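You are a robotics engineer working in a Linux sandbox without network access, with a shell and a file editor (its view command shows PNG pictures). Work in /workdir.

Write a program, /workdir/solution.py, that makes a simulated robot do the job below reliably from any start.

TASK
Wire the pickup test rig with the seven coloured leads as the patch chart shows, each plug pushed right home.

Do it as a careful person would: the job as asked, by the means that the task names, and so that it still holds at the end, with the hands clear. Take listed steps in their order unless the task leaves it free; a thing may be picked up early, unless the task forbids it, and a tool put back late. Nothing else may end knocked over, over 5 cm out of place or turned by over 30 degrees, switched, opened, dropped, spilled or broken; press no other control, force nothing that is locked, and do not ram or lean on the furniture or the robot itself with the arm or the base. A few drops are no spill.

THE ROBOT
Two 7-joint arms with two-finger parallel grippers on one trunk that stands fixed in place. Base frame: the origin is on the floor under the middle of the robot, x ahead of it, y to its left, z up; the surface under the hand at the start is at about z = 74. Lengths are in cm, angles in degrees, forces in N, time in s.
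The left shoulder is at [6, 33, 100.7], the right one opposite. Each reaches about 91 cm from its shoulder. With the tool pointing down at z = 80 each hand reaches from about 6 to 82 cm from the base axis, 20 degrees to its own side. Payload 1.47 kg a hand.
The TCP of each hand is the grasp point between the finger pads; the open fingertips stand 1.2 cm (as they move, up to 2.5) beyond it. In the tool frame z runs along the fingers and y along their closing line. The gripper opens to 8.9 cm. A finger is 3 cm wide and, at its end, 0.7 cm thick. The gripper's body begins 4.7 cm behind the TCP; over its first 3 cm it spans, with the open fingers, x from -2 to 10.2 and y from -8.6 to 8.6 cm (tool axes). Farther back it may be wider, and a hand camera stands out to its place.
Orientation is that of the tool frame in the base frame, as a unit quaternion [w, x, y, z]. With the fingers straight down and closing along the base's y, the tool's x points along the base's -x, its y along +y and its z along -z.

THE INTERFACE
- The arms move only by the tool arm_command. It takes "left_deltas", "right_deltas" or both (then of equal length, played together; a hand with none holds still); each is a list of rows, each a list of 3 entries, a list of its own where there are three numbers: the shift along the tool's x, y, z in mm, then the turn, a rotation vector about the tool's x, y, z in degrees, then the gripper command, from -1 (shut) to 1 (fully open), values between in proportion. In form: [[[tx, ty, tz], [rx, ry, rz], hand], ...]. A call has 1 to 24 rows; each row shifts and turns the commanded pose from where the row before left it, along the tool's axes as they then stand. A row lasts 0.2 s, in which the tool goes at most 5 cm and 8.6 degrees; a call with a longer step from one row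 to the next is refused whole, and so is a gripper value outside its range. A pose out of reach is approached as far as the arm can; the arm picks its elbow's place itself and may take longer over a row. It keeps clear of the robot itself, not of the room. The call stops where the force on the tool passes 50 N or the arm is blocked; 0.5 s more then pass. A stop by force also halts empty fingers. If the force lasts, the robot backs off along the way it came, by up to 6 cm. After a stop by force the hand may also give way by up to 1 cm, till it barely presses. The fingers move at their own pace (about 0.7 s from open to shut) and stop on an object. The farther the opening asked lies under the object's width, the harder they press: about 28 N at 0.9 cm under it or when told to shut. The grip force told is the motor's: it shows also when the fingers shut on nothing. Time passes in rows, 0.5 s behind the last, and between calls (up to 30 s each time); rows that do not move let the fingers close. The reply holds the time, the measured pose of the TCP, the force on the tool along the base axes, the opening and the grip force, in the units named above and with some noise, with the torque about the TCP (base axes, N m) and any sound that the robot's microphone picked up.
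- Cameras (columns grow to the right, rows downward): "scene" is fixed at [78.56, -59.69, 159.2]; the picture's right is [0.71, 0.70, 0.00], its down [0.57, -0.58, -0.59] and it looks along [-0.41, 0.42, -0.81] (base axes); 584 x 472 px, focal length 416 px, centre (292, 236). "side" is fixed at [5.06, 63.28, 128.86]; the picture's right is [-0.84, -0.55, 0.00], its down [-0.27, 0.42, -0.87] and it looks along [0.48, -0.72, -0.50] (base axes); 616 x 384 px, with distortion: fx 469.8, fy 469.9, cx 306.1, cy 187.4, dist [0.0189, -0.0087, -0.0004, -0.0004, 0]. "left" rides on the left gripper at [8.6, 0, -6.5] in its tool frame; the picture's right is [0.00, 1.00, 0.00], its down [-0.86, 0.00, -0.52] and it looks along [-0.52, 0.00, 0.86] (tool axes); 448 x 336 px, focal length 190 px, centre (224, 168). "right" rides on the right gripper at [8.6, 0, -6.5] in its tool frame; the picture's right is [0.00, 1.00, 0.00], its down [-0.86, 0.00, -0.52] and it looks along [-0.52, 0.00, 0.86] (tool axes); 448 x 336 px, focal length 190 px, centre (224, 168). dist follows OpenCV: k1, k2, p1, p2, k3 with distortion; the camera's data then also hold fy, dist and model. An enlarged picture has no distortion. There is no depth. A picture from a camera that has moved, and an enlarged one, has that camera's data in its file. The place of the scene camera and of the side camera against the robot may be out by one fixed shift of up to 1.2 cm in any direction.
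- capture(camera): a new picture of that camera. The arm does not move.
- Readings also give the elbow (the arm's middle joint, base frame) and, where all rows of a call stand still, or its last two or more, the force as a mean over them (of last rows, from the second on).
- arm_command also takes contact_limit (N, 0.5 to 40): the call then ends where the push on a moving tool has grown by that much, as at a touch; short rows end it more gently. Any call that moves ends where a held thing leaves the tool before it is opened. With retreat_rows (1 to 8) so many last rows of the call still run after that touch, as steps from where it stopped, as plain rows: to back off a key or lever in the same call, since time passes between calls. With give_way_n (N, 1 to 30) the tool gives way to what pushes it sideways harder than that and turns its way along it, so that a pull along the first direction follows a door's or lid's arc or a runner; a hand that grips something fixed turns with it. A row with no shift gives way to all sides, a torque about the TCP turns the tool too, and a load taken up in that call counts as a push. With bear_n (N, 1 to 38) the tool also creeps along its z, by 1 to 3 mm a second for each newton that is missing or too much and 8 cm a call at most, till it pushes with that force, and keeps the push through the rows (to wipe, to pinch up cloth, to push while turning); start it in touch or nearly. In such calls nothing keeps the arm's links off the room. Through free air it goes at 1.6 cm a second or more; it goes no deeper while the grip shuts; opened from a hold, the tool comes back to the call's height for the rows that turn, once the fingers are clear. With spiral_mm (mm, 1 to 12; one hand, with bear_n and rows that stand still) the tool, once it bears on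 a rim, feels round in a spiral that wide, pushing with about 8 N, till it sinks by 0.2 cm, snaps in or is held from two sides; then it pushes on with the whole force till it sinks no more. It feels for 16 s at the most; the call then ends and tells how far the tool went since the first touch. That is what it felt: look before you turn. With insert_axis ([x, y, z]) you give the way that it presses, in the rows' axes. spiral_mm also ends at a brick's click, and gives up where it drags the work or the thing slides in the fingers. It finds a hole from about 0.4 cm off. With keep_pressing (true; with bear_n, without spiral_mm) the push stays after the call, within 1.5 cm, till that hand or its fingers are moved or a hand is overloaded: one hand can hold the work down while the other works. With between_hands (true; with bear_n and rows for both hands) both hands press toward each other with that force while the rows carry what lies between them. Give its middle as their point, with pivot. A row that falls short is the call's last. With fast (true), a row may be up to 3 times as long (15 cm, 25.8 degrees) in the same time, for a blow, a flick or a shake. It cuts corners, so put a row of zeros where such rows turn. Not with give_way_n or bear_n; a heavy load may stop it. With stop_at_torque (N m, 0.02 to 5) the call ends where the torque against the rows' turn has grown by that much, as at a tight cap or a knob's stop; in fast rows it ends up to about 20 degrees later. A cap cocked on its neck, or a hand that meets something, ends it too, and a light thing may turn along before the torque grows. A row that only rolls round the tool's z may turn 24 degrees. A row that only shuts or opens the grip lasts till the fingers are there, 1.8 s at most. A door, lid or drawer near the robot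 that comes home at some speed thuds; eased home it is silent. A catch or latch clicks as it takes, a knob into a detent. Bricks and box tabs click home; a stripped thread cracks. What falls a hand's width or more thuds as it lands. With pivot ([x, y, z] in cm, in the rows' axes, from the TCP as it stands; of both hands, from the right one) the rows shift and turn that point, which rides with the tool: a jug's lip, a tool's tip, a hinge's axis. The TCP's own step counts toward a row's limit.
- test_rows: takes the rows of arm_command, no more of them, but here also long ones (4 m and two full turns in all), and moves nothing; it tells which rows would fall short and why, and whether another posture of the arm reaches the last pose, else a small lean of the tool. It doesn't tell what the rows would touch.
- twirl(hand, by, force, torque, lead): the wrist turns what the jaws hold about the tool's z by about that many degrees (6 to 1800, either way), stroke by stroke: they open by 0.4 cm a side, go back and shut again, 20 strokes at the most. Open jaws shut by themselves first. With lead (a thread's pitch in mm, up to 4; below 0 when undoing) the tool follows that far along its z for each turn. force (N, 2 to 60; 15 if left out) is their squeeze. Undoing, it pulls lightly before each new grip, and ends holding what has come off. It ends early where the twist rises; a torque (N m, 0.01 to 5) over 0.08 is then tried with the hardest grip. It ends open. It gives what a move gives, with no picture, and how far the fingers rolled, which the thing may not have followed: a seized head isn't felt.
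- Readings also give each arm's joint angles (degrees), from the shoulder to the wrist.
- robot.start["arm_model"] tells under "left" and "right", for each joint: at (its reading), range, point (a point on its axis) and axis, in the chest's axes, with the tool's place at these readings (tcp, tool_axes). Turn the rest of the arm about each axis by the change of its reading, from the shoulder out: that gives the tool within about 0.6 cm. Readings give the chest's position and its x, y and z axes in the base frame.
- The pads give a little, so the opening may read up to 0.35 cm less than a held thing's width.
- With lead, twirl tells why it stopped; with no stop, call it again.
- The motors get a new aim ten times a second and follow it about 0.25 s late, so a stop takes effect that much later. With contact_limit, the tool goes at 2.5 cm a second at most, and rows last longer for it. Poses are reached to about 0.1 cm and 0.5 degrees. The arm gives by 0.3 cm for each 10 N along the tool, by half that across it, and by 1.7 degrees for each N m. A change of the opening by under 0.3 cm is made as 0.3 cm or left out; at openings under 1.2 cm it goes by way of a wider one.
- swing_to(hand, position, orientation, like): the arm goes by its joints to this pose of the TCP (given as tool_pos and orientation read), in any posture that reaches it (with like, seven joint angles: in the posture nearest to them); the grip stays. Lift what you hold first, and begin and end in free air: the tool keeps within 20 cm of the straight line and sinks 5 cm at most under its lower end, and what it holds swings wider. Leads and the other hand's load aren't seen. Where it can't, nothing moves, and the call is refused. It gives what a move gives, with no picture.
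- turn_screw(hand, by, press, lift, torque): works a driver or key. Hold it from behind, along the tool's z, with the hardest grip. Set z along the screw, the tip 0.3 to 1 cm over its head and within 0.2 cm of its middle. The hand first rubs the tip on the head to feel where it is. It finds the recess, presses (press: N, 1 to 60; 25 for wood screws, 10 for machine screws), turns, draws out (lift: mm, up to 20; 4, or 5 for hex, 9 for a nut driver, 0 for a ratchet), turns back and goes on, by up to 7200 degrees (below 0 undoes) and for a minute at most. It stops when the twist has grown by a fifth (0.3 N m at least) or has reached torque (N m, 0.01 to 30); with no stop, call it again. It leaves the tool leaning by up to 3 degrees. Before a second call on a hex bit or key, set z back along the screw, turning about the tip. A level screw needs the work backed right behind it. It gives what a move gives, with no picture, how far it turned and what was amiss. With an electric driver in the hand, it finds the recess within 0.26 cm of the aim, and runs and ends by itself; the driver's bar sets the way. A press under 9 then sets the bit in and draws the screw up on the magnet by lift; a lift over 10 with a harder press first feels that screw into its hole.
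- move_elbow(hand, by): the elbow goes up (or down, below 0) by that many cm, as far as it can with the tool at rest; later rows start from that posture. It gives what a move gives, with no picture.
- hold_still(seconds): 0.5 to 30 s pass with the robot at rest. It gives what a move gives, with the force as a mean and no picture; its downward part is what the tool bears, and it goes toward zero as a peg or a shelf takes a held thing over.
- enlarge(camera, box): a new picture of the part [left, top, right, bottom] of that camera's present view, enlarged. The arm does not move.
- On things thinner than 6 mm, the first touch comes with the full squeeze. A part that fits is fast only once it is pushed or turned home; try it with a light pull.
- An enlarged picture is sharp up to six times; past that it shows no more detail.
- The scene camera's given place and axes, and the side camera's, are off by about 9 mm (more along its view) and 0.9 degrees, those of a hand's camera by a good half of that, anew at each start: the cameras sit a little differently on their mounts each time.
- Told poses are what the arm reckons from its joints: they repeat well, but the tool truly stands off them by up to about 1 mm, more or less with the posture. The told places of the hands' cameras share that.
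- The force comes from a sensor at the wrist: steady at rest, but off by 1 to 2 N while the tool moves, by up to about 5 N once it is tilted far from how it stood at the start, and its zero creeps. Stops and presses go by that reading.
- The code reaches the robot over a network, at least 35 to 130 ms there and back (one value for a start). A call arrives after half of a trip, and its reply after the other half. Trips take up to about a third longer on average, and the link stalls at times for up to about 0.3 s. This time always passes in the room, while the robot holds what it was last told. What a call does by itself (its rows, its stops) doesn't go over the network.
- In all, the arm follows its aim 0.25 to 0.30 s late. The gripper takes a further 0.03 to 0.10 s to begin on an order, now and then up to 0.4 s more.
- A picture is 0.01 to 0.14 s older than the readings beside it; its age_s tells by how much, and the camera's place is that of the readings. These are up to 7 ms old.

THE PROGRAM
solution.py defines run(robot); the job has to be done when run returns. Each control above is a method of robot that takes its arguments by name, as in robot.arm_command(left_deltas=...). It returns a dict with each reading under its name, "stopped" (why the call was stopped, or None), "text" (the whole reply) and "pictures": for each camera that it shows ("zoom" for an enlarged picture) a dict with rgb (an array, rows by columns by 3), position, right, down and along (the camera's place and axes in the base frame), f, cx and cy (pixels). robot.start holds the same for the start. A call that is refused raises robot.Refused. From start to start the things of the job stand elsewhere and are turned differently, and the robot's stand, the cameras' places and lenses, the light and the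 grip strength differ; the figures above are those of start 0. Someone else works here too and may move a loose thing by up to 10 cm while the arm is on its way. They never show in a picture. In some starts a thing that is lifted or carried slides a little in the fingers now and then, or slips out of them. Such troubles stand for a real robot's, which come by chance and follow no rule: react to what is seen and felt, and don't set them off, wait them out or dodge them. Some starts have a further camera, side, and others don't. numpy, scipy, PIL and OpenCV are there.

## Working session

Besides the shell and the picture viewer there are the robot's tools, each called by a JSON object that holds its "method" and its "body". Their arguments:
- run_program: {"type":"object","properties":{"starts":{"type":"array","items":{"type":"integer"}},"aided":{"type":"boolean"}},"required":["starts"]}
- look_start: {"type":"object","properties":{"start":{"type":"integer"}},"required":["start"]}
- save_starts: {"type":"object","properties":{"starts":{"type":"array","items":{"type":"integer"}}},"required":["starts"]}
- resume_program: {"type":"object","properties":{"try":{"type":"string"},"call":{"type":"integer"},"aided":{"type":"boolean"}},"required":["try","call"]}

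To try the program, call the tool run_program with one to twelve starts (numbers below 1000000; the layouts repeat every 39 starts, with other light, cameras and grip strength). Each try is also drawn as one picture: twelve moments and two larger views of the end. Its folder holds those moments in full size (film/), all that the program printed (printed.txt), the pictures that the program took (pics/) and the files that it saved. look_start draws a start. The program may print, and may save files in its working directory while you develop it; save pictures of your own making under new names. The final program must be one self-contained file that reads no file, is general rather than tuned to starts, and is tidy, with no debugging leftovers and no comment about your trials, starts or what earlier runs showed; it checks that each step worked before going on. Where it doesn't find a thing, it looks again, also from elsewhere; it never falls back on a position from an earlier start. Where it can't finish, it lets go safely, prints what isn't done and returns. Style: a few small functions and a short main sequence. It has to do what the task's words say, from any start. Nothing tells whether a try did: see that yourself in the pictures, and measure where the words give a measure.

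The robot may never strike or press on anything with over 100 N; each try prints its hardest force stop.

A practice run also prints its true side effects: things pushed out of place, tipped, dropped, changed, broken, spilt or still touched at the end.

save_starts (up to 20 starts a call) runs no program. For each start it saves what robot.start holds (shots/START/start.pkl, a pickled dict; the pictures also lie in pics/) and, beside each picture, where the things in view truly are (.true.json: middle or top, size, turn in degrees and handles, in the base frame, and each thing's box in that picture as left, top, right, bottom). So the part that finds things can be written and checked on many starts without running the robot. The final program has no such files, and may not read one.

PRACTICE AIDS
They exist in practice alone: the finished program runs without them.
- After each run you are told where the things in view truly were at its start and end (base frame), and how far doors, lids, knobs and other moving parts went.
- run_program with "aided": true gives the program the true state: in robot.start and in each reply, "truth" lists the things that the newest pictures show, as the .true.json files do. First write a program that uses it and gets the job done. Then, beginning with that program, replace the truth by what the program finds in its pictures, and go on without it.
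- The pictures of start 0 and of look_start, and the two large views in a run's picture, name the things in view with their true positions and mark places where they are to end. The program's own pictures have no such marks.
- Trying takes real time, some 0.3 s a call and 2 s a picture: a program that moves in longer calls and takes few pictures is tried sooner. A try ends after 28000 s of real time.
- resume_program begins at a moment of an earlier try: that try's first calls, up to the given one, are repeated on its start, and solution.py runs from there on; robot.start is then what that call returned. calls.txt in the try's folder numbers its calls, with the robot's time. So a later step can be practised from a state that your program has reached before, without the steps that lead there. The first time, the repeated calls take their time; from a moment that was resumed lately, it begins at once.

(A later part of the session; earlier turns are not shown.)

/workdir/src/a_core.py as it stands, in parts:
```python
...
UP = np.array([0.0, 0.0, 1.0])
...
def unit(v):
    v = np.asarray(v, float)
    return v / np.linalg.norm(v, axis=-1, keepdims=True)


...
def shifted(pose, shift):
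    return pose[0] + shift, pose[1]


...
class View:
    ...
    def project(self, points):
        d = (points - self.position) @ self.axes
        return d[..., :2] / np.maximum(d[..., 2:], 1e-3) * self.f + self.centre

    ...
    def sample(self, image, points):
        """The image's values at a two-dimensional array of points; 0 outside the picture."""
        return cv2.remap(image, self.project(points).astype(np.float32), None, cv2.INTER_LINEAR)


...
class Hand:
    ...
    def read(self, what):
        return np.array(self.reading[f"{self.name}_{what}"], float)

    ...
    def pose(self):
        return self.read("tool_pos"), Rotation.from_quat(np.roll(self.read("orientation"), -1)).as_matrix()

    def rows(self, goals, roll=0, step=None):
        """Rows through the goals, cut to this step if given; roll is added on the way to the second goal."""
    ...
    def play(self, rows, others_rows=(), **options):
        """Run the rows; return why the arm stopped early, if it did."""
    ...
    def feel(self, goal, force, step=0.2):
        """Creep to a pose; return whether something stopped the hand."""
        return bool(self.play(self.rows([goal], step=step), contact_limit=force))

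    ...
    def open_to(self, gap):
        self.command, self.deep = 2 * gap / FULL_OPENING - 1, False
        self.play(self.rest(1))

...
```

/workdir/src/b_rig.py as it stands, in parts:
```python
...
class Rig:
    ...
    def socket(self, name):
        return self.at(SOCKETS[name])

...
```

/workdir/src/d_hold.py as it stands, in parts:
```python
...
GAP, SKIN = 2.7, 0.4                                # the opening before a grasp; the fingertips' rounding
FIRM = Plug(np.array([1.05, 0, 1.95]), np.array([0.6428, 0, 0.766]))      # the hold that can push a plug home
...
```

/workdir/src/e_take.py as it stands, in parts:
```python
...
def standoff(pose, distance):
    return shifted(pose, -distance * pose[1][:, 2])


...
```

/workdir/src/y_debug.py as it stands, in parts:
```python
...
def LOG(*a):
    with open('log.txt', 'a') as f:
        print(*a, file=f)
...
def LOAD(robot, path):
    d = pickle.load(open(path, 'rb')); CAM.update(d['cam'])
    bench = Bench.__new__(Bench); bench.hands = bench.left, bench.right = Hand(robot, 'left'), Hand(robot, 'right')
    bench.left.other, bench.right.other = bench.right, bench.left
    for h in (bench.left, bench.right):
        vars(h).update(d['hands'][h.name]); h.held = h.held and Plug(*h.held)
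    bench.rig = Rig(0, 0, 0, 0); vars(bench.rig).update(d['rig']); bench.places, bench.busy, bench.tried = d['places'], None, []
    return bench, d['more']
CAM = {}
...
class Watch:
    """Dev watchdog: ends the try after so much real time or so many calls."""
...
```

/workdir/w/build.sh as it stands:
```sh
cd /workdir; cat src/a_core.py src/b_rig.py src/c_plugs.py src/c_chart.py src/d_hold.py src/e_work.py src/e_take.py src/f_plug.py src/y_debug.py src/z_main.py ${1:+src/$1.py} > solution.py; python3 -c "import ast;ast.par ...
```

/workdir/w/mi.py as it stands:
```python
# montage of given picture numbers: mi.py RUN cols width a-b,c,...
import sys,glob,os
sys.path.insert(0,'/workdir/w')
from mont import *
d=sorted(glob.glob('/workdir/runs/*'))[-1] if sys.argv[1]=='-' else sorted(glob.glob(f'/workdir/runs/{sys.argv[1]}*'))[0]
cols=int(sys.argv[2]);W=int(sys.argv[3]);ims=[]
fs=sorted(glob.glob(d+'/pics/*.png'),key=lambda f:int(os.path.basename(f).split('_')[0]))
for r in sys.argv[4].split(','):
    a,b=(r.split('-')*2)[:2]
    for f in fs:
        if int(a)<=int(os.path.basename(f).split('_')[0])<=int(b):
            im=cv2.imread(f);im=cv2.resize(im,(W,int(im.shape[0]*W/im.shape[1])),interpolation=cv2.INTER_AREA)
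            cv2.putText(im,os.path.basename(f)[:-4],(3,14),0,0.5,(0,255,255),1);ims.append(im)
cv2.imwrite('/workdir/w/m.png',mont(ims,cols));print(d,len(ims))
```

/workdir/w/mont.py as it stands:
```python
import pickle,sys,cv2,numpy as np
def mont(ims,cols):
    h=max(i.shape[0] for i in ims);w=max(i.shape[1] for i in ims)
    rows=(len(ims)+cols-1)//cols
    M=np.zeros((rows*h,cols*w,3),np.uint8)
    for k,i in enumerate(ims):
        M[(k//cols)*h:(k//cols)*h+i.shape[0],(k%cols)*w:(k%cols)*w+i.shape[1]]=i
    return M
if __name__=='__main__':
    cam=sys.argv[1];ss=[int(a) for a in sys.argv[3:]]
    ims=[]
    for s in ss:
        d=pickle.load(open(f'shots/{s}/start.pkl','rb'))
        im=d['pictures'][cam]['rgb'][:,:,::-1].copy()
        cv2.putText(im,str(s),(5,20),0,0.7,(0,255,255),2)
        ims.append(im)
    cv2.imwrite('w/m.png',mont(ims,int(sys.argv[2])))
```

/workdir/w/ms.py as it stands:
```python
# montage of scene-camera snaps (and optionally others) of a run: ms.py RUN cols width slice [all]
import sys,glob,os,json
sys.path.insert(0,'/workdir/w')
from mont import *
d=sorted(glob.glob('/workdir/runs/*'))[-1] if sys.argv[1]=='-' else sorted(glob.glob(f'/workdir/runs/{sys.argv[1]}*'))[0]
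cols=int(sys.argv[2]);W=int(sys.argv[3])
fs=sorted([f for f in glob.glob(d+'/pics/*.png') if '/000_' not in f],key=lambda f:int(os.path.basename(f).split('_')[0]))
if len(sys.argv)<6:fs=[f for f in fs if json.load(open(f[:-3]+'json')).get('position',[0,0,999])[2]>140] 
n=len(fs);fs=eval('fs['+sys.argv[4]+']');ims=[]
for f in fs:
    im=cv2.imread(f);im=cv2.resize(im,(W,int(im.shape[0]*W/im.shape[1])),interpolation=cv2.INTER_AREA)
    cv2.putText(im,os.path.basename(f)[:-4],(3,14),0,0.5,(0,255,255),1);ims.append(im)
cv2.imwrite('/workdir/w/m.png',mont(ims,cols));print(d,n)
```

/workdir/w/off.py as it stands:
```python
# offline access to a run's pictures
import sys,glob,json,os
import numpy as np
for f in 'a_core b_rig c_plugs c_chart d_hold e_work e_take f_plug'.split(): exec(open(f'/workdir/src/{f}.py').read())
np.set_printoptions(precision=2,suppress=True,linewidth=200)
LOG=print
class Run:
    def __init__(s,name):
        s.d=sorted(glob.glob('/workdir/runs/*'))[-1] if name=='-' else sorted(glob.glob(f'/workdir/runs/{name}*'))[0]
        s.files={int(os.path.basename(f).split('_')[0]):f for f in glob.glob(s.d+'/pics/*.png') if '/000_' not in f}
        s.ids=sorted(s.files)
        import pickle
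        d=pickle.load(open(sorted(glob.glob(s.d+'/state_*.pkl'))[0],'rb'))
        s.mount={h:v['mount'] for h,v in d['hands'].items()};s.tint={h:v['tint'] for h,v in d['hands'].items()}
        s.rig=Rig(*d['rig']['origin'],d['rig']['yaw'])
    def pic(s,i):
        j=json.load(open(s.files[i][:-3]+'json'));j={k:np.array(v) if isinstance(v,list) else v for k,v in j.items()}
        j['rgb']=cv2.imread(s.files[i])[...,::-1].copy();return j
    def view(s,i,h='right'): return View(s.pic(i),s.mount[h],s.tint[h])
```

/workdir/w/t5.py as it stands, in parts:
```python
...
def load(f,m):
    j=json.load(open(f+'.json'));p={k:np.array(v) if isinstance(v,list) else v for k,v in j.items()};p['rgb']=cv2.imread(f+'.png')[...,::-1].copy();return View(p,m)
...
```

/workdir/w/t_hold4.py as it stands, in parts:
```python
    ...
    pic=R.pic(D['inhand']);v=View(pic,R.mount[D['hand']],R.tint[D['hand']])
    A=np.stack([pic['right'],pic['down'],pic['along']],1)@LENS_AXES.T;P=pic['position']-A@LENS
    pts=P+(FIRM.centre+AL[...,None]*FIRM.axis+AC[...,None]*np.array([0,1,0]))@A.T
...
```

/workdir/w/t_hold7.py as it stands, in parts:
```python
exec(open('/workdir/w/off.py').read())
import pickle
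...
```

```bash
cd /workdir; grep -n " off \|== \|pick\|hangs\|SETB\|tip " runs/039_start50/log.txt | cut -c1-150 | head -40; echo;  grep -n " off \|== \|pick\|hangs\|SETB\|tip \|swing" runs/046_start50/log.txt | sed 's/array//g; s/  */ /g' | cut -c1-190 | head -60
```

```text
3:== red 3 A 04:56:36
13: pick left -0.2 [-1.87  9.   -3.14] [ 1.    0.09 -0.  ] [1. 0. 0.] [-0.  0. -1.]
16: hangs right [-0.64 -0.73 -0.4 ] [-0.04  0.09 -0.99] 90
18: hangs left [-0.02 -0.45  0.25] [ 0.07 -0.05 -1.  ] 90
24:   tip right A -90 [-0.02  0.06 -3.05] [  8.  44.  46. 114.  13.   6. 114.]
30:   tip left 3 120 [-0.18  0.05 -3.19] [-17.  -4.  53. 155. 122.  21.  40.]
31:== blue 1 B 04:58:57
41: pick right -0.2 [ -4.12 -44.42  -3.14] [0.79 0.61 0.  ] [1. 0. 0.] [-0.  0. -1.]
44: hangs left [ 0.54  0.98 -0.69] [ 0.04 -0.11 -0.99] 90
46: hangs right [-0.12  0.6   0.23] [-0.06  0.02 -1.  ] 90
52:   tip right B -90 [-0.08  0.07 -3.09] [-89. -41. 126. 114.  98.  54.  66.]
58:   tip left 1 120 [-0.02 -0.03 -3.1 ] [-16. -14.  33. 165. 102.  33.  44.]
59:== yellow 5 C 05:01:08
65: pick right -0.2 [ 21.83 -47.9   -3.14] [-0.95  0.3   0.  ] [1. 0. 0.] [-0. -0. -1.]
67:   off [-0.07 -0.04  2.68] 0.4 None [-53.8 -75.5  48.6 113.4  56.4 119.4  88. ]
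68:   off [-0.06 -0.04  2.69] 0.4 None [-53.9 -75.5  48.6 113.4  56.4 119.4  88. ]
69:SETBACK the right hand did not get there: out of reach [array([-28., -21.,  -1., 114.,  -0.,  86., -29.]), array([-54., -76.,  49., 113.,  56., 119
70:   off [0.03 0.   2.55] 0.2 None [-53.6 -75.2  48.9 113.5  56.2 118.8  88.7]
71:   off [ 0.03 -0.01  2.56] 0.3 None [-53.6 -75.2  48.9 113.5  56.2 118.8  88.7]
72:SETBACK the right hand did not get there: out of reach [array([-28., -21.,  -1., 114.,  -0.,  87., -29.]), array([-54., -75.,  49., 114.,  56., 119
73:   off [0.03 0.   2.67] 0.4 None [-53.7 -75.3  48.8 113.3  56.2 119.1  88.2]
74:   off [ 0.04 -0.01  2.68] 0.2 None [-53.7 -75.2  48.8 113.3  56.2 119.1  88.2]
75:SETBACK the right hand did not get there: out of reach [array([-27., -21.,  -2., 114.,  -1.,  87., -29.]), array([-54., -75.,  49., 113.,  56., 119
76:SETBACK the right hand did not get there: out of reach [array([-27., -21.,  -2., 114.,  -1.,  87., -28.]), array([-93.,  76., 147., 177., -73.,  60
81: pick right 0.1 [ -9.64 -18.37  -3.14] [-0.42 -0.91 -0.  ] [ 0.94  0.   -0.34] [ 0.14  0.31 -0.94]
84: hangs left [ 0.24  0.72 -0.04] [ 0.04  0.01 -1.  ] 90
86: hangs right [-0.46  0.74  0.94] [-0.06 -0.07 -1.  ] 90
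92:   tip right C -90 [-0.21  0.08 -3.11] [ -8.  34.  53. 126.  44.   9.  82.]
99:   tip left 5 120 [-0.16  0.03 -3.13] [ 13.  12.  34. 137. 154.   8.  11.]
100:== green 2 D 05:04:39
104: pick left -0.2 [-2.15 17.53 -3.14] [0.97 0.23 0.  ] [1. 0. 0.] [-0.  0. -1.]
107: hangs right [-0.68 -0.78 -0.38] [-0.05  0.08 -1.  ] 90
109: hangs left [-0.12 -0.48  0.28] [ 0.07 -0.06 -1.  ] 90
115:   tip right D -90 [-0.15  0.08 -3.11] [-15.  29.  55. 131.  52.  13.  72.]
122:   tip left 2 120 [-0.1  -0.02 -3.07] [-10.  -9.  38. 160. 112.  26.  44.]
123:== white 6 E 05:06:32
126: pick left 4.1 [10.72 24.13 -3.14] [-0.98 -0.22  0.  ] [1. 0. 0.] [-0.  0. -1.]
129: hangs right [-0.74 -0.92 -0.05] [-0.06  0.07 -1.  ] 90
131: hangs left [-0.21 -0.31  0.58] [ 0.07 -0.03 -1.  ] 90
137:   tip right E -90 [ 0.1   0.06 -3.11] [-18.  21.  50. 135.  61.  21.  61.]

3:== red 3 A 05:50:25
13: swing refused [ 81.3 -74.8 11.7 176.7 -36.5 98.7 137.5]
14: pick left -0.2 [-1.87 8.98 -3.14] [ 1. 0.09 -0. ] [1. 0. 0.] [-0. 0. -1.]
17: hangs right [-0.73 -0.76 -0.25] [-0.04 0.09 -1. ] 90
18: off [ 0.1 -1.31 4.34] stopped in row 8 (left hand): the arm was blocked (forearm on something outside); the commanded pose is now the measured one [ 126.5 -111.5 -55.8 152.7 -74.1 95.5 -
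19:SETBACK the left hand did not get there: stopped in row 8 (left hand): the arm was blocked (forearm on something outside); the commanded pose is now the measured one [([ 126., -112., -56.
20:SETBACK the hands did not get there: stopped in row 3 (left hand): the arm was blocked (forearm on something outside); the commanded pose is now the measured one [([ 123., -113., -58., 15
21:SETBACK the hands did not get there: stopped in row 2 (left hand): the arm was blocked (forearm on something outside); the commanded pose is now the measured one [([ 122., -113., -58., 15
24: pick right -0.2 [ -8.23 -26.66 -3.14] [ 0.96 0.26 -0. ] [1. 0. 0.] [-0. 0. -1.]
27: hangs left [1.5 0.84 0.46] [ 0.11 0.16 -0.98] 90
29: hangs right [1.13 0.03 0.3 ] [ 0.08 -0.03 -1. ] 90
50:SETBACK the red plug does not go into socket A [([-18., -38., 0., 154., 38., 80., 60.]), ([ 16., 35., 40., 112., 30., 12., 105.])] [(1.41), (1.36)]
52: hangs right [1. 1.04 0.59] [-0.24 -0.31 -0.92] 90
62: tip right A -90 [ 0.97 0.07 -2.98] [ 11. 40. 44. 114. 36. 7. 94.]
95:SETBACK the red plug does not go into socket 3 [([ -1., -15., 40., 158., 106., 22., 61.]), ([-29., -21., -0., 114., 0., 87., -29.])] [(1.36), (2.69)]
96: off [0.81 0.55 2.77] stopped in row 5 (right hand): the force on the tool passed its limit at 50 N (the readings are from after the stop) (hand on the other arm); the commanded pose is n
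97:SETBACK the right hand did not get there: stopped in row 5 (right hand): the force on the tool passed its limit at 50 N (the readings are from after the stop) (hand on the other arm); the
98:== blue 1 B 06:00:51
108: pick right -0.2 [ -4.17 -44.4 -3.14] [ 0.79 0.61 -0. ] [1. 0. 0.] [-0. 0. -1.]
111: hangs left [ 0.67 1.08 -0.44] [ 0.03 -0.09 -1. ] 90
113: hangs right [0.1 0.43 0.01] [-0.05 0.03 -1. ] 90
119: tip right B -90 [ 0.01 0.04 -3.01] [-88. -41. 125. 115. 100. 54. 65.]
126: tip left 1 120 [-0.09 0.04 -3.01] [-19. -14. 35. 164. 101. 35. 45.]
127:== yellow 5 C 06:03:37
133: pick right -0.2 [ 21.76 -47.89 -3.14] [-0.95 0.3 0. ] [1. 0. 0.] [-0. -0. -1.]
135: off [-0.09 -0.05 2.97] None [-53.8 -75.2 48.4 113. 56.1 119.3 88.3] [ -6.98 -8.5 111.51]
136: off [-0.07 -0.06 2.99] None [-53.8 -75.2 48.4 113. 56.1 119.3 88.3] [ -6.99 -8.51 111.61]
137: off [-0.07 -0.06 2.98] None [-53.8 -75.2 48.4 113. 56.1 119.3 88.3] [ -6.99 -8.51 111.61]
138:SETBACK the right hand did not get there: out of reach [([-28., -21., -1., 114., -0., 87., -29.]), ([-54., -75., 48., 113., 56., 119., 88.])] [(8.83), (1.36)]
139: off [-0. -0.03 2.19] None [-53.2 -75.5 49.2 114.2 56.3 118.4 88.8] [ -7.3 -8.6 111.31]
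140: off [-0. -0.03 2.21] None [-53.2 -75.5 49.2 114.2 56.3 118.4 88.8] [ -7.3 -8.6 111.31]
141: off [-0. -0.03 2.21] None [-53.2 -75.5 49.2 114.2 56.3 118.4 88.8] [ -7.3 -8.6 111.31]
142:SETBACK the right hand did not get there: out of reach [([-26., -21., -2., 114., -1., 87., -29.]), ([-53., -76., 49., 114., 56., 118., 89.])] [(2.72), (1.36)]
143: off [0.03 0.02 2.12] None [-53.1 -75.6 49.3 114.3 56.4 118.3 88.4] [ -7.32 -8.6 111.31]
144: off [0.03 0.02 2.14] None [-53.2 -75.6 49.3 114.2 56.4 118.3 88.4] [ -7.32 -8.6 111.31]
145: off [0.03 0.02 2.13] None [-53.2 -75.6 49.3 114.2 56.4 118.3 88.4] [ -7.32 -8.6 111.31]
146:SETBACK the right hand did not get there: out of reach [([-28., -21., -1., 114., -0., 87., -29.]), ([-53., -76., 49., 114., 56., 118., 88.])] [(2.72), (1.36)]
149: pick right -0.2 [-11.9 -20.87 -3.14] [-0.33 -0.94 -0. ] [1. 0. 0.] [-0. 0. -1.]
152: hangs left [0.91 0.86 0.76] [ 0.07 -0.03 -1. ] 90
154: hangs right [0.03 0.77 1.17] [-0.03 0.02 -1. ] 90
160: tip right C -90 [ 0.05 0.01 -3.06] [ -6. 33. 52. 126. 44. 10. 82.]
167: tip left 5 120 [-0.04 0.05 -3.13] [ 12. 12. 36. 136. 151. 6. 15.]
168:== green 2 D 06:07:17
172: pick left -0.2 [-2.17 17.52 -3.14] [ 0.97 0.23 -0. ] [1. 0. 0.] [-0. 0. -1.]
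175: hangs right [-0.72 -0.84 -0.05] [-0.03 0.09 -1. ] 90
177: hangs left [-0.06 -0.53 0.11] [ 0.07 -0.04 -1. ] 90
183: tip right D -90 [ 0.02 0.3 -3.07] [-11. 27. 51. 131. 59. 15. 66.]
190: tip left 2 120 [-0. 0.06 -2.94] [-19. -11. 47. 161. 111. 28. 46.]
191:== white 6 E 06:09:40
194: pick left 4.1 [10.67 24.1 -3.14] [-0.98 -0.21 0. ] [1. 0. 0.] [-0. 0. -1.]
197: hangs right [-0.64 -0.76 0.13] [-0.05 0.07 -1. ] 90
199: hangs left [-0.11 -0.45 0.55] [ 0.08 -0. -1. ] 90
205: tip right E -90 [ 0.04 0.06 -3.09] [-17. 21. 50. 135. 65. 21. 58.]
211: tip left 6 120 [-0.03 0.02 -3.1 ] [-11. 44. 74. 143. 54. -38. 101.]
212:== orange 4 F 06:12:01
216: pick right -0.2 [ 1.95 -53.52 -3.14] [0.98 0.22 0. ] [1. 0. 0.] [-0. 0. -1.]
219: hangs left [-0.57 0.96 -0.62] [-0.04 -0.05 -1. ] 90
221: hangs right [-0.13 0.55 0.41] [ 0.05 0.02 -1. ] 90
227: tip right F -90 [ 0.11 0.09 -3.11] [-14. 14. 38. 138. 66. 30. 53.]
233: tip left 4 120 [-0.07 0.02 -3.12] [-51. -20. 96. 151. 125. 29. 55.]
```

```bash
cd /workdir; cat w/rigs.py | head -30; python3 - <<'E'
import pickle,numpy as np
np.set_printoptions(precision=1,suppress=True,linewidth=200)
d=pickle.load(open('/workdir/w/rigs.pkl','rb'))
print(type(d))
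for k,v in (d.items() if isinstance(d,dict) else enumerate(d)): print(k,np.array(v) if not isinstance(v,dict) else v,end='; ')
E
```

```text
from cal0 import *
import json
from mont import mont
res=.25
T,_=rect(D[2][2],39.5,60,-29,8,77.8,res);T=cv2.GaussianBlur(T,(0,0),.8)
out={};ims=[]
for s in range(39):
    d=pickle.load(open(f'../shots/{s}/start.pkl','rb'))
    best=(0,)
    for cn,c in d['pictures'].items():
        im,P=rect(c,15,95,-60,50,77.8,res)
        for ang in np.arange(-6,6.1,1):
            M=cv2.getRotationMatrix2D((T.shape[1]/2,T.shape[0]/2),ang,1)
            m=cv2.matchTemplate(im,cv2.warpAffine(T,M,T.shape[1::-1],borderMode=cv2.BORDER_REPLICATE),cv2.TM_CCOEFF_NORMED)
            i,j=np.unravel_index(m.argmax(),m.shape)
            if m[i,j]>best[0]:best=(m[i,j],cn,ang,P[i,j,0]-39.5+43,P[i,j,1]+29+3.7)
    out[s]=best[3:]
    th={}
    for c in d['pictures']:
        for t in json.load(open(f'../shots/{s}/pics/000_{c}.true.json'))['things']:
            if 'plug' in t['name']: th.setdefault(t['name'][:3],set()).add((t['centre'][0]-best[3],t['centre'][1]-best[4],t['yaw']))
    print(s,'%.2f %s %d  %.1f %.1f'%best,' '.join(k+str(np.mean(list(v),0).round().astype(int).tolist()).replace(' ','') for k,v in sorted(th.items())))
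pickle.dump(out,open('rigs.pkl','wb'))
<class 'dict'>
0 [42.5  3. ]; 1 [53.   3.2]; 2 [47.8 -2.3]; 3 [53.5  9.4]; 4 [48.2 14.2]; 5 [42.8 17.9]; 6 [43.5 13.4]; 7 [47.8 14.4]; 8 [54.2  2.7]; 9 [48.5 13.4]; 10 [52.  14.2]; 11 [38.  18.7]; 12 [53.2  7.7]; 13 [48.  13.9]; 14 [57.5  0.2]; 15 [42.8 23.4]; 16 [53.   8.7]; 17 [52.  12.7]; 18 [47.8  2.5]; 19 [53.5 17.9]; 20 [48.5 -1.5]; 21 [55.  18.4]; 22 [48.  10.9]; 23 [48.  18.9]; 24 [58.8 -1.3]; 25 [43.2 24.4]; 26 [58.   6.5]; 27 [43.2 -1. ]; 28 [52.2 10.7]; 29 [51.2  8. ]; 30 [54.  10.7]; 31 [51.   8.4]; 32 [51.8 14.2]; 33 [54.8  9.4]; 34 [48.2 19.9]; 35 [52.  17.2]; 36 [60.2  8.4]; 37 [42.8 13.7]; 38 [48.5  7.7]; 
```

```bash
cd /workdir; cut -c1-120 w/l63.txt | sed -n '/== purple/,$p' | grep  "SETB\|hangs\|pick\|best\|pull.*pop\|==\|tip\|EMPTY" | head -50; python3 w/ms.py 046_start63 5 320 "6:31"
```

```text
== purple OUT IN 06:03:29
 pick left 0.1 [ 8.47 11.09 -3.14] [-0.98 0.18 -0. ] [ 0.94 0. -0.34] [ 0.34 -0.06 -0.94]
 hangs right [1.71 0.13 0.23] [ 0.03 -0.03 -1. ] 90
 hangs left [ 0.08 -0.71 0.92] [ 0.11 0.13 -0.99] 90
 tip right IN -90 [ 0.43 -0.04 -2.95] [-40. 45. 30. 92. 20. 60. 62.]
SETBACK the purple plug does not go into socket OUT [([ 57., 59., -10., 63., 32., 20., 149.]), ([-29., -21., -0., 114., 
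 pull [-7.7 0.1 0.4] 1.36 pop
 best only 0.43
 best only 0.53
 hangs left [-0.87 -4.52 -0.62] [-0.14 -0.53 -0.84] 130
 tip right IN -90 [ 0.34 -0.13 -1.07] [-22. 40. 7. 89. 37. 70. 54.]
SETBACK the purple plug does not go into socket OUT [([ 58., 61., -12., 60., 35., 22., 148.]), ([-30., -21., 1., 114., 0
 pull [-7.6 0.1 -0.3] 1.36 pop
SETBACK the purple plug does not hang free [([24., 19., -5., 98., 19., 71., 62.]), ([ 8., 10., 29., 92., -4., 80., 128.]
 pick right -0.2 [-8.81 -1.57 -3.14] [ 0.84 -0.54 -0. ] [1. 0. 0.] [-0. -0. -1.]
 best only 0.66
 best only 0.56
 best only 0.73
 hangs left [ 2.93 -2.89 3.51] [ 0.06 -0.67 -0.74] 130
 best only 0.51
 best only 0.41
SETBACK the purple plug does not hang free [([-104., -12., 134., 92., 8., 80., 120.]), ([-13., 22., 38., 98., 2., 68., 7
SETBACK the purple plug does not hang free [([-103., -11., 134., 92., 8., 80., 120.]), ([-20., 25., 48., 98., -2., 68., 
SETBACK the purple plug does not hang free [([-103., -12., 133., 92., 9., 80., 119.]), ([-20., 26., 48., 98., -3., 69., 
== purple OUT IN 06:17:11
 pick left -0.2 [-8.14 3.14 -3.14] [ 0.91 0.42 -0. ] [1. 0. 0.] [-0. 0. -1.]
 hangs right [3.87 3.87 4.71] [ 0.09 0.67 -0.73] 110
 best only 0.7
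SETBACK the purple plug does not hang free [([-14., 23., 40., 98., 1., 69., 74.]), ([-93., -15., 120., 92., 13., 81., 11
SETBACK the purple plug does not hang free [([-18., 25., 46., 98., -2., 69., 76.]), ([-92., -15., 120., 92., 13., 80., 1
SETBACK the purple plug does not hang free [([-19., 25., 46., 98., -2., 69., 76.]), ([-92., -15., 119., 92., 14., 81., 1
 pick right -0.2 [-13.73 1.24 -3.14] [ 0.33 -0.94 -0. ] [1. 0. 0.] [-0. -0. -1.]
SETBACK the purple plug does not hang free [([-19., 25., 46., 98., -2., 69., 76.]), ([-14., 15., 58., 86., -13., 86., 13
SETBACK the purple plug does not hang free [([-20., 26., 48., 98., -3., 69., 76.]), ([-15., 15., 59., 86., -13., 86., 13
SETBACK the purple plug does not hang free [([-19., 24., 46., 98., -2., 68., 76.]), ([-13., 15., 57., 85., -13., 87., 13
/workdir/runs/046_start63 28
```

View /workdir/w/m.png

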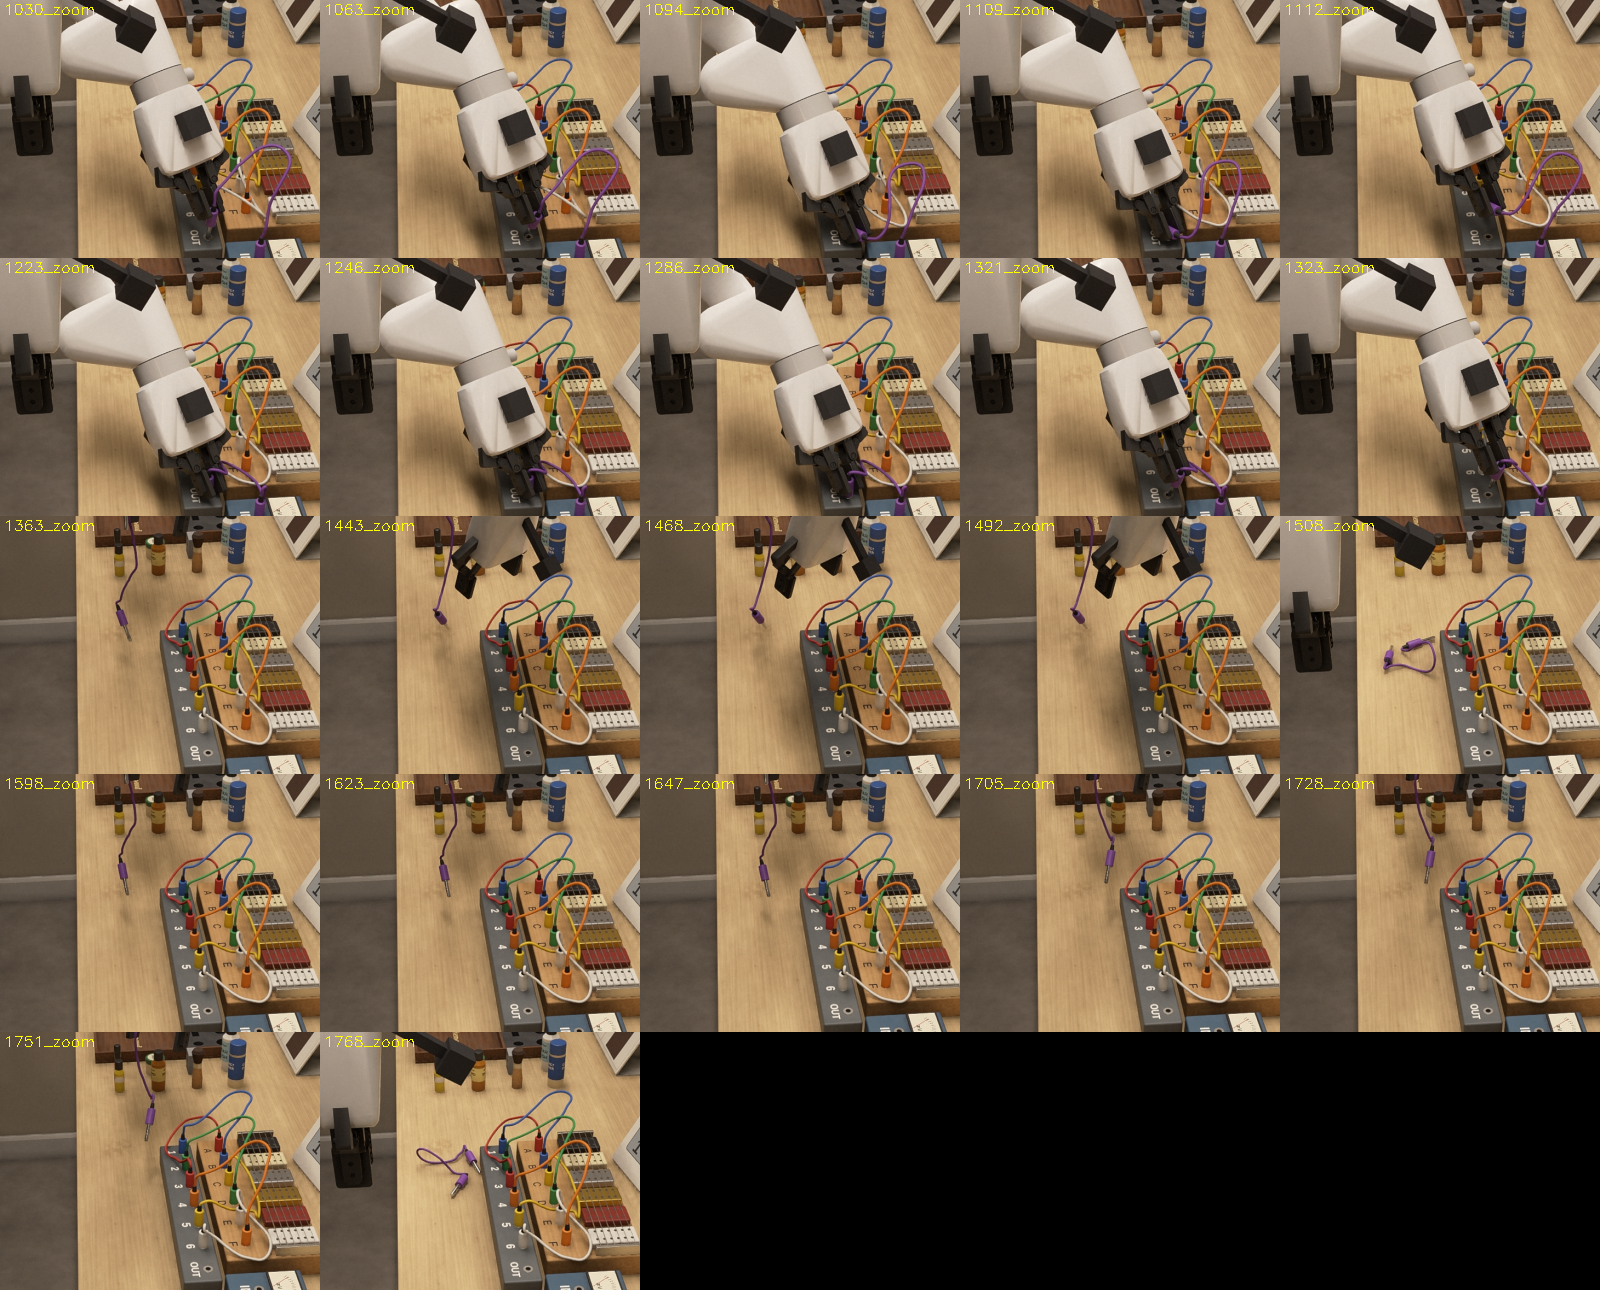

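```bash
cd /workdir; awk '/== purple/{f=1} f' runs/046_start63/log.txt | grep "SETB\|hangs\|pick\|best\|found" | cut -c1-100 | sed -n 9,60p; python3 w/mi.py 046_start63 6 266 1350-1362,1425-1442,1580-1597,1690-1704
```

```text
   best only 0.43
   best only 0.53
   found purple 0.23 [47.73 -2.03 79.71] [-0.14 -0.53 -0.84]
 hangs left [-0.87 -4.52 -0.62] [-0.14 -0.53 -0.84] 130
SETBACK the purple plug does not go into socket OUT [array([ 58.,  61., -12.,  60.,  35.,  22., 148.
   found purple 0.24 [47.9  -0.43 81.24] [ 0.28 -0.63 -0.73]
SETBACK the purple plug does not hang free [array([24., 19., -5., 98., 19., 71., 62.]), array([  8.,
   found purple 0.11 [44.34 -1.24 75.06] [ 0.42 -0.89 -0.16]
   found purple 0.19 [49.3  -2.79 74.79] [ 0.84 -0.54 -0.05]
 pick right -0.2 [-8.81 -1.57 -3.14] [ 0.84 -0.54 -0.  ] [1. 0. 0.] [-0. -0. -1.]
   best only 0.66
   best only 0.56
   best only 0.73
   found purple 0.15 [51.52 -0.41 83.84] [ 0.06 -0.67 -0.74]
 hangs left [ 2.93 -2.89  3.51] [ 0.06 -0.67 -0.74] 130
   best only 0.51
   best only 0.41
SETBACK the purple plug does not hang free [array([-104.,  -12.,  134.,   92.,    8.,   80.,  120.])
   found purple 0.19 [47.19 -0.78 82.13] [ 0.32  0.53 -0.78]
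SETBACK the purple plug does not hang free [array([-103.,  -11.,  134.,   92.,    8.,   80.,  120.])
   found purple 0.18 [47.3  -0.72 82.08] [ 0.32  0.53 -0.79]
SETBACK the purple plug does not hang free [array([-103.,  -12.,  133.,   92.,    9.,   80.,  119.])
   found purple 0.1 [49.96  1.93 74.65] [ 0.91  0.42 -0.03]
   found purple 0.1 [45.29 -1.94 74.91] [ 0.18  0.98 -0.02]
 pick left -0.2 [-8.14  3.14 -3.14] [ 0.91  0.42 -0.  ] [1. 0. 0.] [-0.  0. -1.]
   found purple 0.27 [52.47  1.35 85.04] [ 0.09  0.67 -0.73]
 hangs right [3.87 3.87 4.71] [ 0.09  0.67 -0.73] 110
   best only 0.7
SETBACK the purple plug does not hang free [array([-14.,  23.,  40.,  98.,   1.,  69.,  74.]), array
SETBACK the purple plug does not hang free [array([-18.,  25.,  46.,  98.,  -2.,  69.,  76.]), array
SETBACK the purple plug does not hang free [array([-19.,  25.,  46.,  98.,  -2.,  69.,  76.]), array
   found purple 0.1 [49.73 -3.31 74.86] [ 0.69 -0.72 -0.03]
   found purple 0.11 [44.37  0.02 75.07] [ 0.33 -0.93 -0.14]
 pick right -0.2 [-13.73   1.24  -3.14] [ 0.33 -0.94 -0.  ] [1. 0. 0.] [-0. -0. -1.]
   found purple 0.07 [52.66  0.05 84.24] [-0.16 -0.7  -0.7 ]
SETBACK the purple plug does not hang free [array([-19.,  25.,  46.,  98.,  -2.,  69.,  76.]), array
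   found purple 0.09 [52.64  0.06 84.14] [-0.14 -0.72 -0.68]
SETBACK the purple plug does not hang free [array([-20.,  26.,  48.,  98.,  -3.,  69.,  76.]), array
   found purple 0.09 [52.68  0.12 84.22] [-0.15 -0.71 -0.69]
SETBACK the purple plug does not hang free [array([-19.,  24.,  46.,  98.,  -2.,  68.,  76.]), array
/workdir/runs/046_start63 12
```

View /workdir/w/m.png

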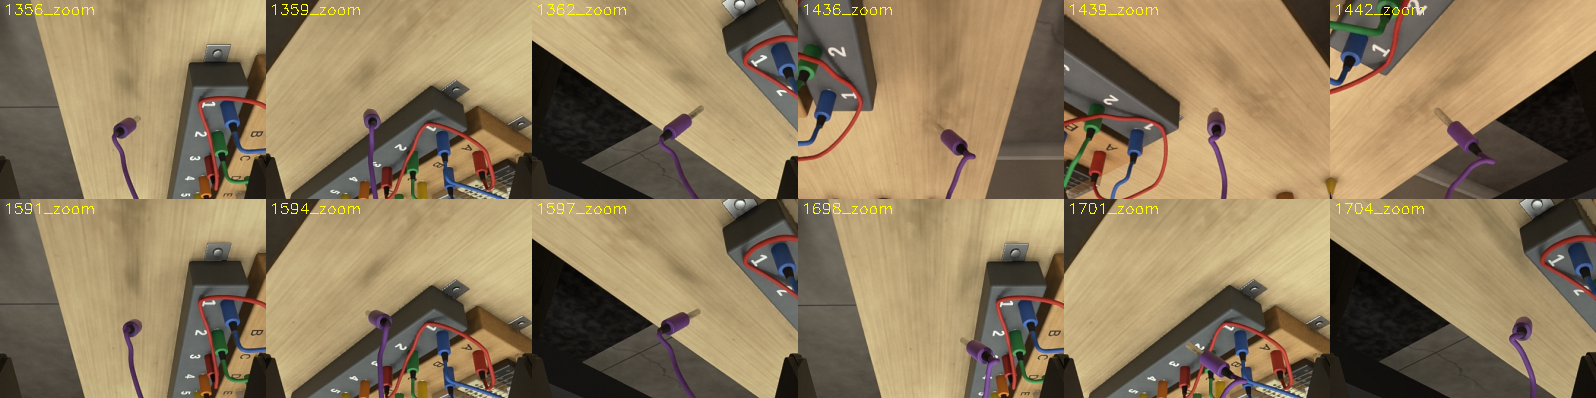

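```bash
cd /workdir; grep "==\|caught\|tip\|push" runs/046_start60/log.txt | cut -c1-110 | head -24; grep "caught" runs/046_start60/log.txt | cut -c1-100; cat > w/t_red.py <<'E'
exec(open('/workdir/w/off.py').read())
sys.path.insert(0,'/workdir/w')
from mont import *
R=Run(sys.argv[1]);s=sys.argv[2];ims=[]
p=R.rig.socket(s)
for i in R.ids:
    if i<int(sys.argv[3]): continue
    j=json.load(open(R.files[i][:-3]+'json'))
    if 'position' not in j or j['position'][2]>140: continue
    h='right' if j['along'][1]>0 else 'left'
    v=R.view(i,h);ray=p+UP-v.position;d=np.linalg.norm(ray);u=v.project(p+UP)
    if ray@v.axes[:,2]<0 or not(30<u[0]<418 and 30<u[1]<306) or ray[2]/d<-0.8: continue
    side=unit(np.cross(ray,UP));Z,X=np.mgrid[5:-1.5:-0.03,-1.8:1.8:0.03]
    im=v.sample(v.rgb,p+Z[...,None]*UP+X[...,None]*side)[...,::-1].copy()
    for z in (0,2.6): im[int((5-z)/0.03),:15]=(0,255,0)
    cv2.putText(im,'%d %d'%(i,np.degrees(np.arcsin(-ray[2]/d))),(2,12),0,0.45,(0,255,255),1);ims.append(im)
cv2.imwrite('/workdir/w/m.png',mont(ims,13));print(len(ims))
E
python3 w/t_red.py 046_start60 3 190
```

```text
== red 3 A 05:50:34
   push 15 -0.92 [-1.6 -0.6 14. ] 1.4 
   push 19 -1.0 [-0.4  1.1 17.4] 1.4 snap
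   tip right A -90 [ 0.02 -0.02 -3.07] [ 10.  58.  40.  82.   5.  26. 113.]
   push 15 -0.91 [-0.4  1.7 15.2] 1.4 
   push 19 -0.99 [ 0.1  1.2 17.5] 1.4 snap
   tip left 3 120 [-0.19 -0.14 -3.05] [-34.  33.  64. 133.  71.  -3.  65.]
== blue 1 B 05:52:54
   push 15 -0.84 [-0.6  0.6 13.5] 1.36 
   push 19 -1.13 [-1.4 -1.1 18. ] 1.36 snap
   tip right B -90 [-0.12 -0.   -3.05] [  3.  53.  41.  90.  12.  25. 104.]
   caught right [-0.9  1.8 -1.9] [-0.02  0.11 -1.34] stopped in row 8 (right hand):
   caught right [-0.7  2.2 -2.1] [-0.02 -0.08 -2.37] stopped in row 9 (right hand):
   caught right [-0.5  2.2 -2.4] [-0.02 -0.03 -2.97] stopped in row 8 (right hand):
   caught right [-0.6  2.1 -1.8] [-0.03  0.03 -2.85] stopped in row 6 (right hand):
   caught right [-0.5  2.1 -2.1] [-0.04  0.01 -2.87] stopped in row 6 (right hand):
   caught right [-0.8  2.3 -1.9] [-0.01  0.05 -2.87] stopped in row 6 (right hand):
   caught right [-0.9  2.  -2.5] [-0.04  0.02 -2.89] stopped in row 7 (right hand):
   push 15 -0.99 [ 0.1  0.  12.6] 1.4 
   push 19 -1.01 [-0.7  0.4 17. ] 1.4 snap
   tip left 1 120 [-0.22 -0.17 -3.14] [-46.  22.  59. 138.  70.  13.  60.]
== yellow 5 C 05:55:46
   push 15 -0.91 [-2.2 -1.8 14.6] 1.4 
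   push 19 -1.09 [-2.7 -0.9 19. ] 1.4 snap
   caught right [-0.9  1.8 -1.9] [-0.02  0.11 -1.34] stopped in row 8 (right hand):
   caught right [-0.7  2.2 -2.1] [-0.02 -0.08 -2.37] stopped in row 9 (right hand):
   caught right [-0.5  2.2 -2.4] [-0.02 -0.03 -2.97] stopped in row 8 (right hand):
   caught right [-0.6  2.1 -1.8] [-0.03  0.03 -2.85] stopped in row 6 (right hand):
   caught right [-0.5  2.1 -2.1] [-0.04  0.01 -2.87] stopped in row 6 (right hand):
   caught right [-0.8  2.3 -1.9] [-0.01  0.05 -2.87] stopped in row 6 (right hand):
   caught right [-0.9  2.  -2.5] [-0.04  0.02 -2.89] stopped in row 7 (right hand):
   caught right [ 0.2  0.6 -0.2] [-0.13  0.11 -9.14] stopped in row 9 (right hand):
   caught right [-0.6  3.7 -0.5] [-0.26  0.21 -5.97] stopped in row 23 (right hand)
   caught right [-1.1  3.8 -0.9] [-0.67  0.62 -5.5 ] stopped in row 6 (right hand):
22
```

View /workdir/w/m.png

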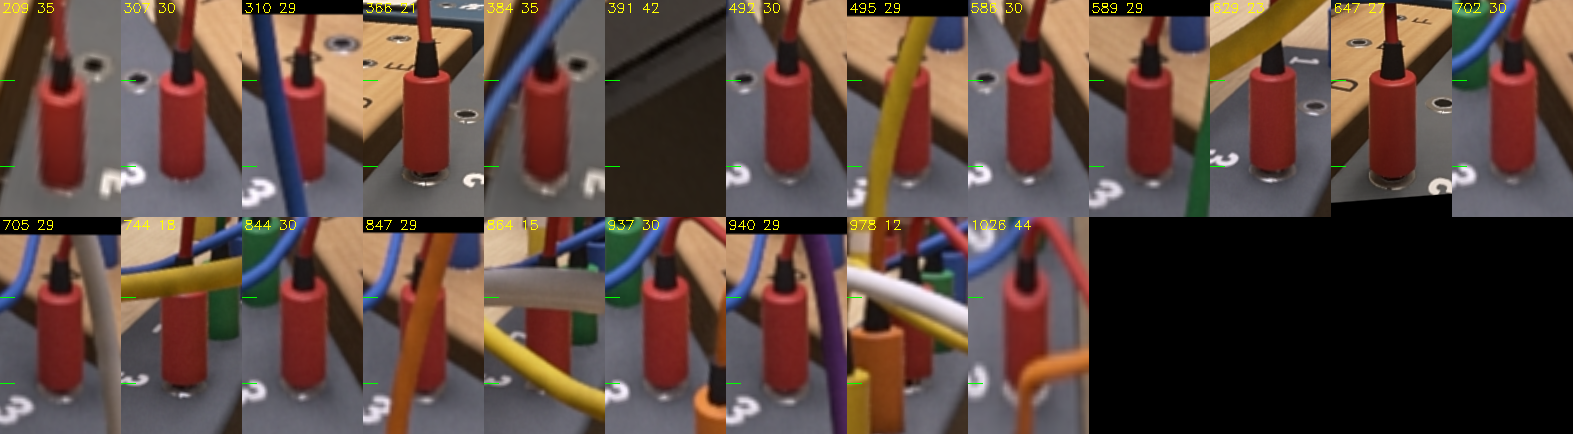

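```bash
cd /workdir; sed -n 312,350p runs/046_start60/calls.txt | tr '\n' ';'; ls runs/046_start60 runs/046_start60/pics | tr '\n' ' ' | cut -c1-900
```

```text
312 483.3 s arm_command;313 484.5 s arm_command;314 485.7 s arm_command;315 487.4 s arm_command;316 488.8 s arm_command;317 491.2 s arm_command;318 494.8 s swing_to;319 494.9 s test_rows;320 497.1 s arm_command;321 497.1 s enlarge;322 498.9 s arm_command;323 499.0 s enlarge;324 499.0 s enlarge;325 500.9 s arm_command;326 503.9 s arm_command;327 506.4 s arm_command;328 509.0 s arm_command;329 511.2 s arm_command;330 512.2 s arm_command;331 517.6 s arm_command;332 520.2 s arm_command;333 525.4 s arm_command;334 527.0 s arm_command;335 530.0 s swing_to;336 530.0 s enlarge;337 531.1 s hold_still;338 532.5 s arm_command;339 532.5 s test_rows;340 535.1 s arm_command;341 535.1 s enlarge;342 535.2 s test_rows;343 538.0 s arm_command;344 538.0 s enlarge;345 538.1 s test_rows;346 538.1 s test_rows;347 542.9 s arm_command;348 543.0 s enlarge;349 544.4 s arm_command;350 544.5 s test_rows;runs/046_start60: calls.txt film film.png log.txt pics printed.txt solution.py state_1176.6.pkl state_1366.1.pkl state_282.6.pkl state_531.1.pkl state_69.3.pkl state_779.3.pkl state_964.3.pkl  runs/046_start60/pics: 000_left.json 000_left.png 000_right.json 000_right.png 000_scene.json 000_scene.png 000_side.json 000_side.png 010_zoom.json 010_zoom.png 017_zoom.json 017_zoom.png 020_zoom.json 020_zoom.png 024_zoom.json 024_zoom.png 027_zoom.json 027_zoom.png 031_zoom.json 031_zoom.png 039_zoom.json 039_zoom.png 042_zoom.json 042_zoom.png 046_zoom.json 046_zoom.png 049_zoom.json 049_zoom.png 053_zoom.json 053_zoom.png 056_zoom.json 056_zoom.png 065_zoom.json 065_zoom.png 069_zoom.json 069_zoom.png 073_zoom.json 073_zoom.png 078_zoom.json 078_zoom.png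 082_zoom.json 082_zoom.png 086_zoom.json 086_zoom.png 097_zoom.json 097_zoom.png 1008_zoom.json 1008_zoom.png 1012_zoom.json 1012_zoom.png 1
```

```bash
cd /workdir; sed -n 276,312p runs/046_start60/calls.txt | sed 's/ s arm_command//' | tr '\n' ';'; python3 w/mi.py 046_start60 4 400 312-368
```

```text
276 427.3;277 429.7;278 431.9;279 433.1;280 435.5;281 438.7;282 438.7 s test_rows;283 440.1;284 440.2 s enlarge;285 442.0;286 442.0 s enlarge;287 442.1 s enlarge;288 443.9;289 446.9;290 449.5;291 452.1;292 454.2;293 455.2;294 457.3;295 458.3;296 459.6;297 462.1;298 463.1;299 464.2;300 466.4;301 467.6;302 468.8;303 470.5;304 471.7;305 473.1;306 474.9;307 476.1;308 477.3;309 479.1;310 480.3;311 481.4;312 483.3;/workdir/runs/046_start60 7
```

View /workdir/w/m.png

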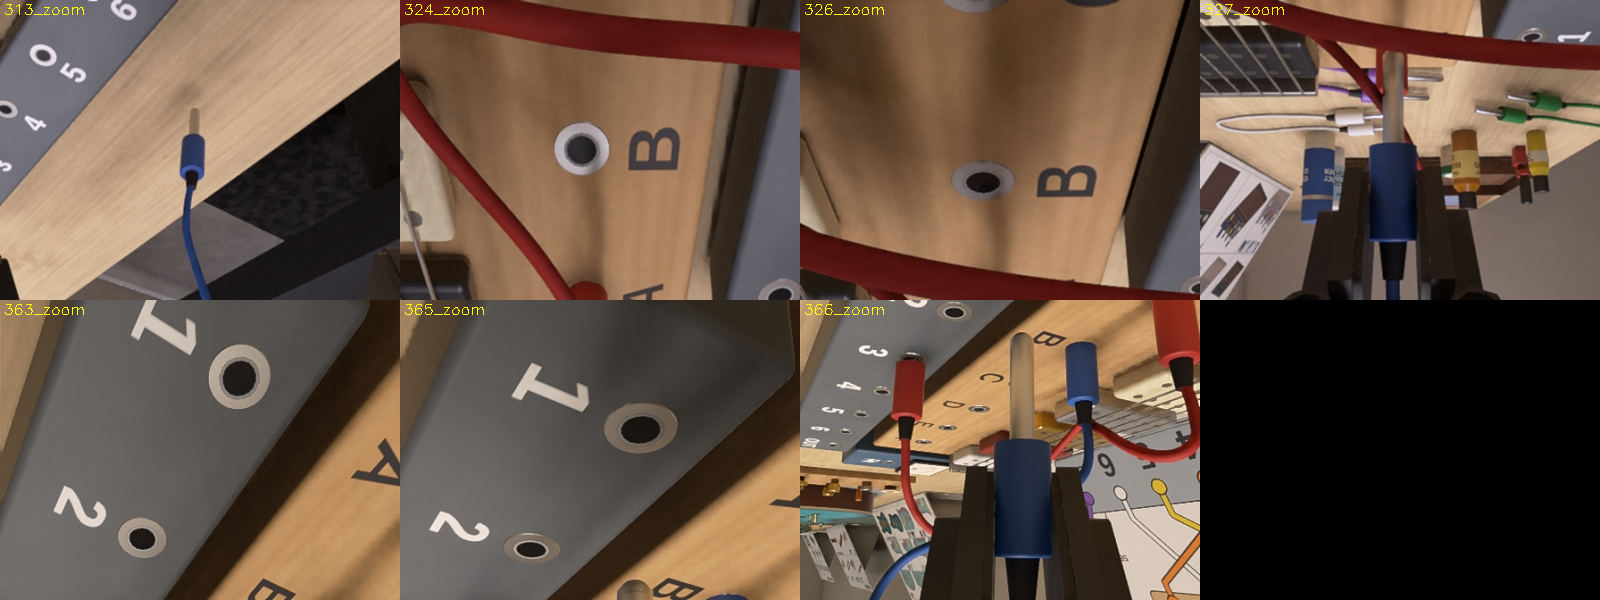

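```bash
cd /workdir; cat > src/z_r2.py <<'E'

def shots(bench, hand):
    robot = hand.robot
    for cam, w in (('scene', 50), ('side', 70)):
        c = CAM[cam] if cam in CAM else None
        if c is None:
            c = CAM[cam] = robot.capture(camera=cam)['pictures'][cam]
        d = hand.pose[0] - c['position']
        u = np.array([c['cx'] + c['f'] * (d @ c['right']) / (d @ c['along']), c['cy'] + c['f'] * (d @ c['down']) / (d @ c['along'])])
        H, W = c['rgb'].shape[:2]; h = w * H / W
        u = np.clip(u, [w, h], [W - w, H - h])
        robot.enlarge(camera=cam, box=[u[0] - w, u[1] - h, u[0] + w, u[1] + h])
    robot.capture(camera=hand.name)

def run(robot):
    robot = Watch(robot)
    bench, _ = LOAD(robot, '/workdir/runs/046_start60/state_282.6.pkl')
    for h in bench.hands:
        h.command, h.deep, h.held = -1, True, FIRM
    hand = bench.right
    shots(bench, hand)
    hand.open_to(GAP)
    start = hand.pose
    LOG(hand.feel(standoff(hand.pose, 10), 5, step=0.3), hand.pose[0] - start[0], hand.read('force'))
    shots(bench, hand)
    hand.play(hand.rows([start], step=0.5))
    LOG(hand.feel(shifted(hand.pose, 15 * UP), 5, step=0.3), hand.pose[0] - start[0], hand.read('force'))
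    shots(bench, hand)
E
sh w/build.sh z_r2
```

```text
(no output)
```

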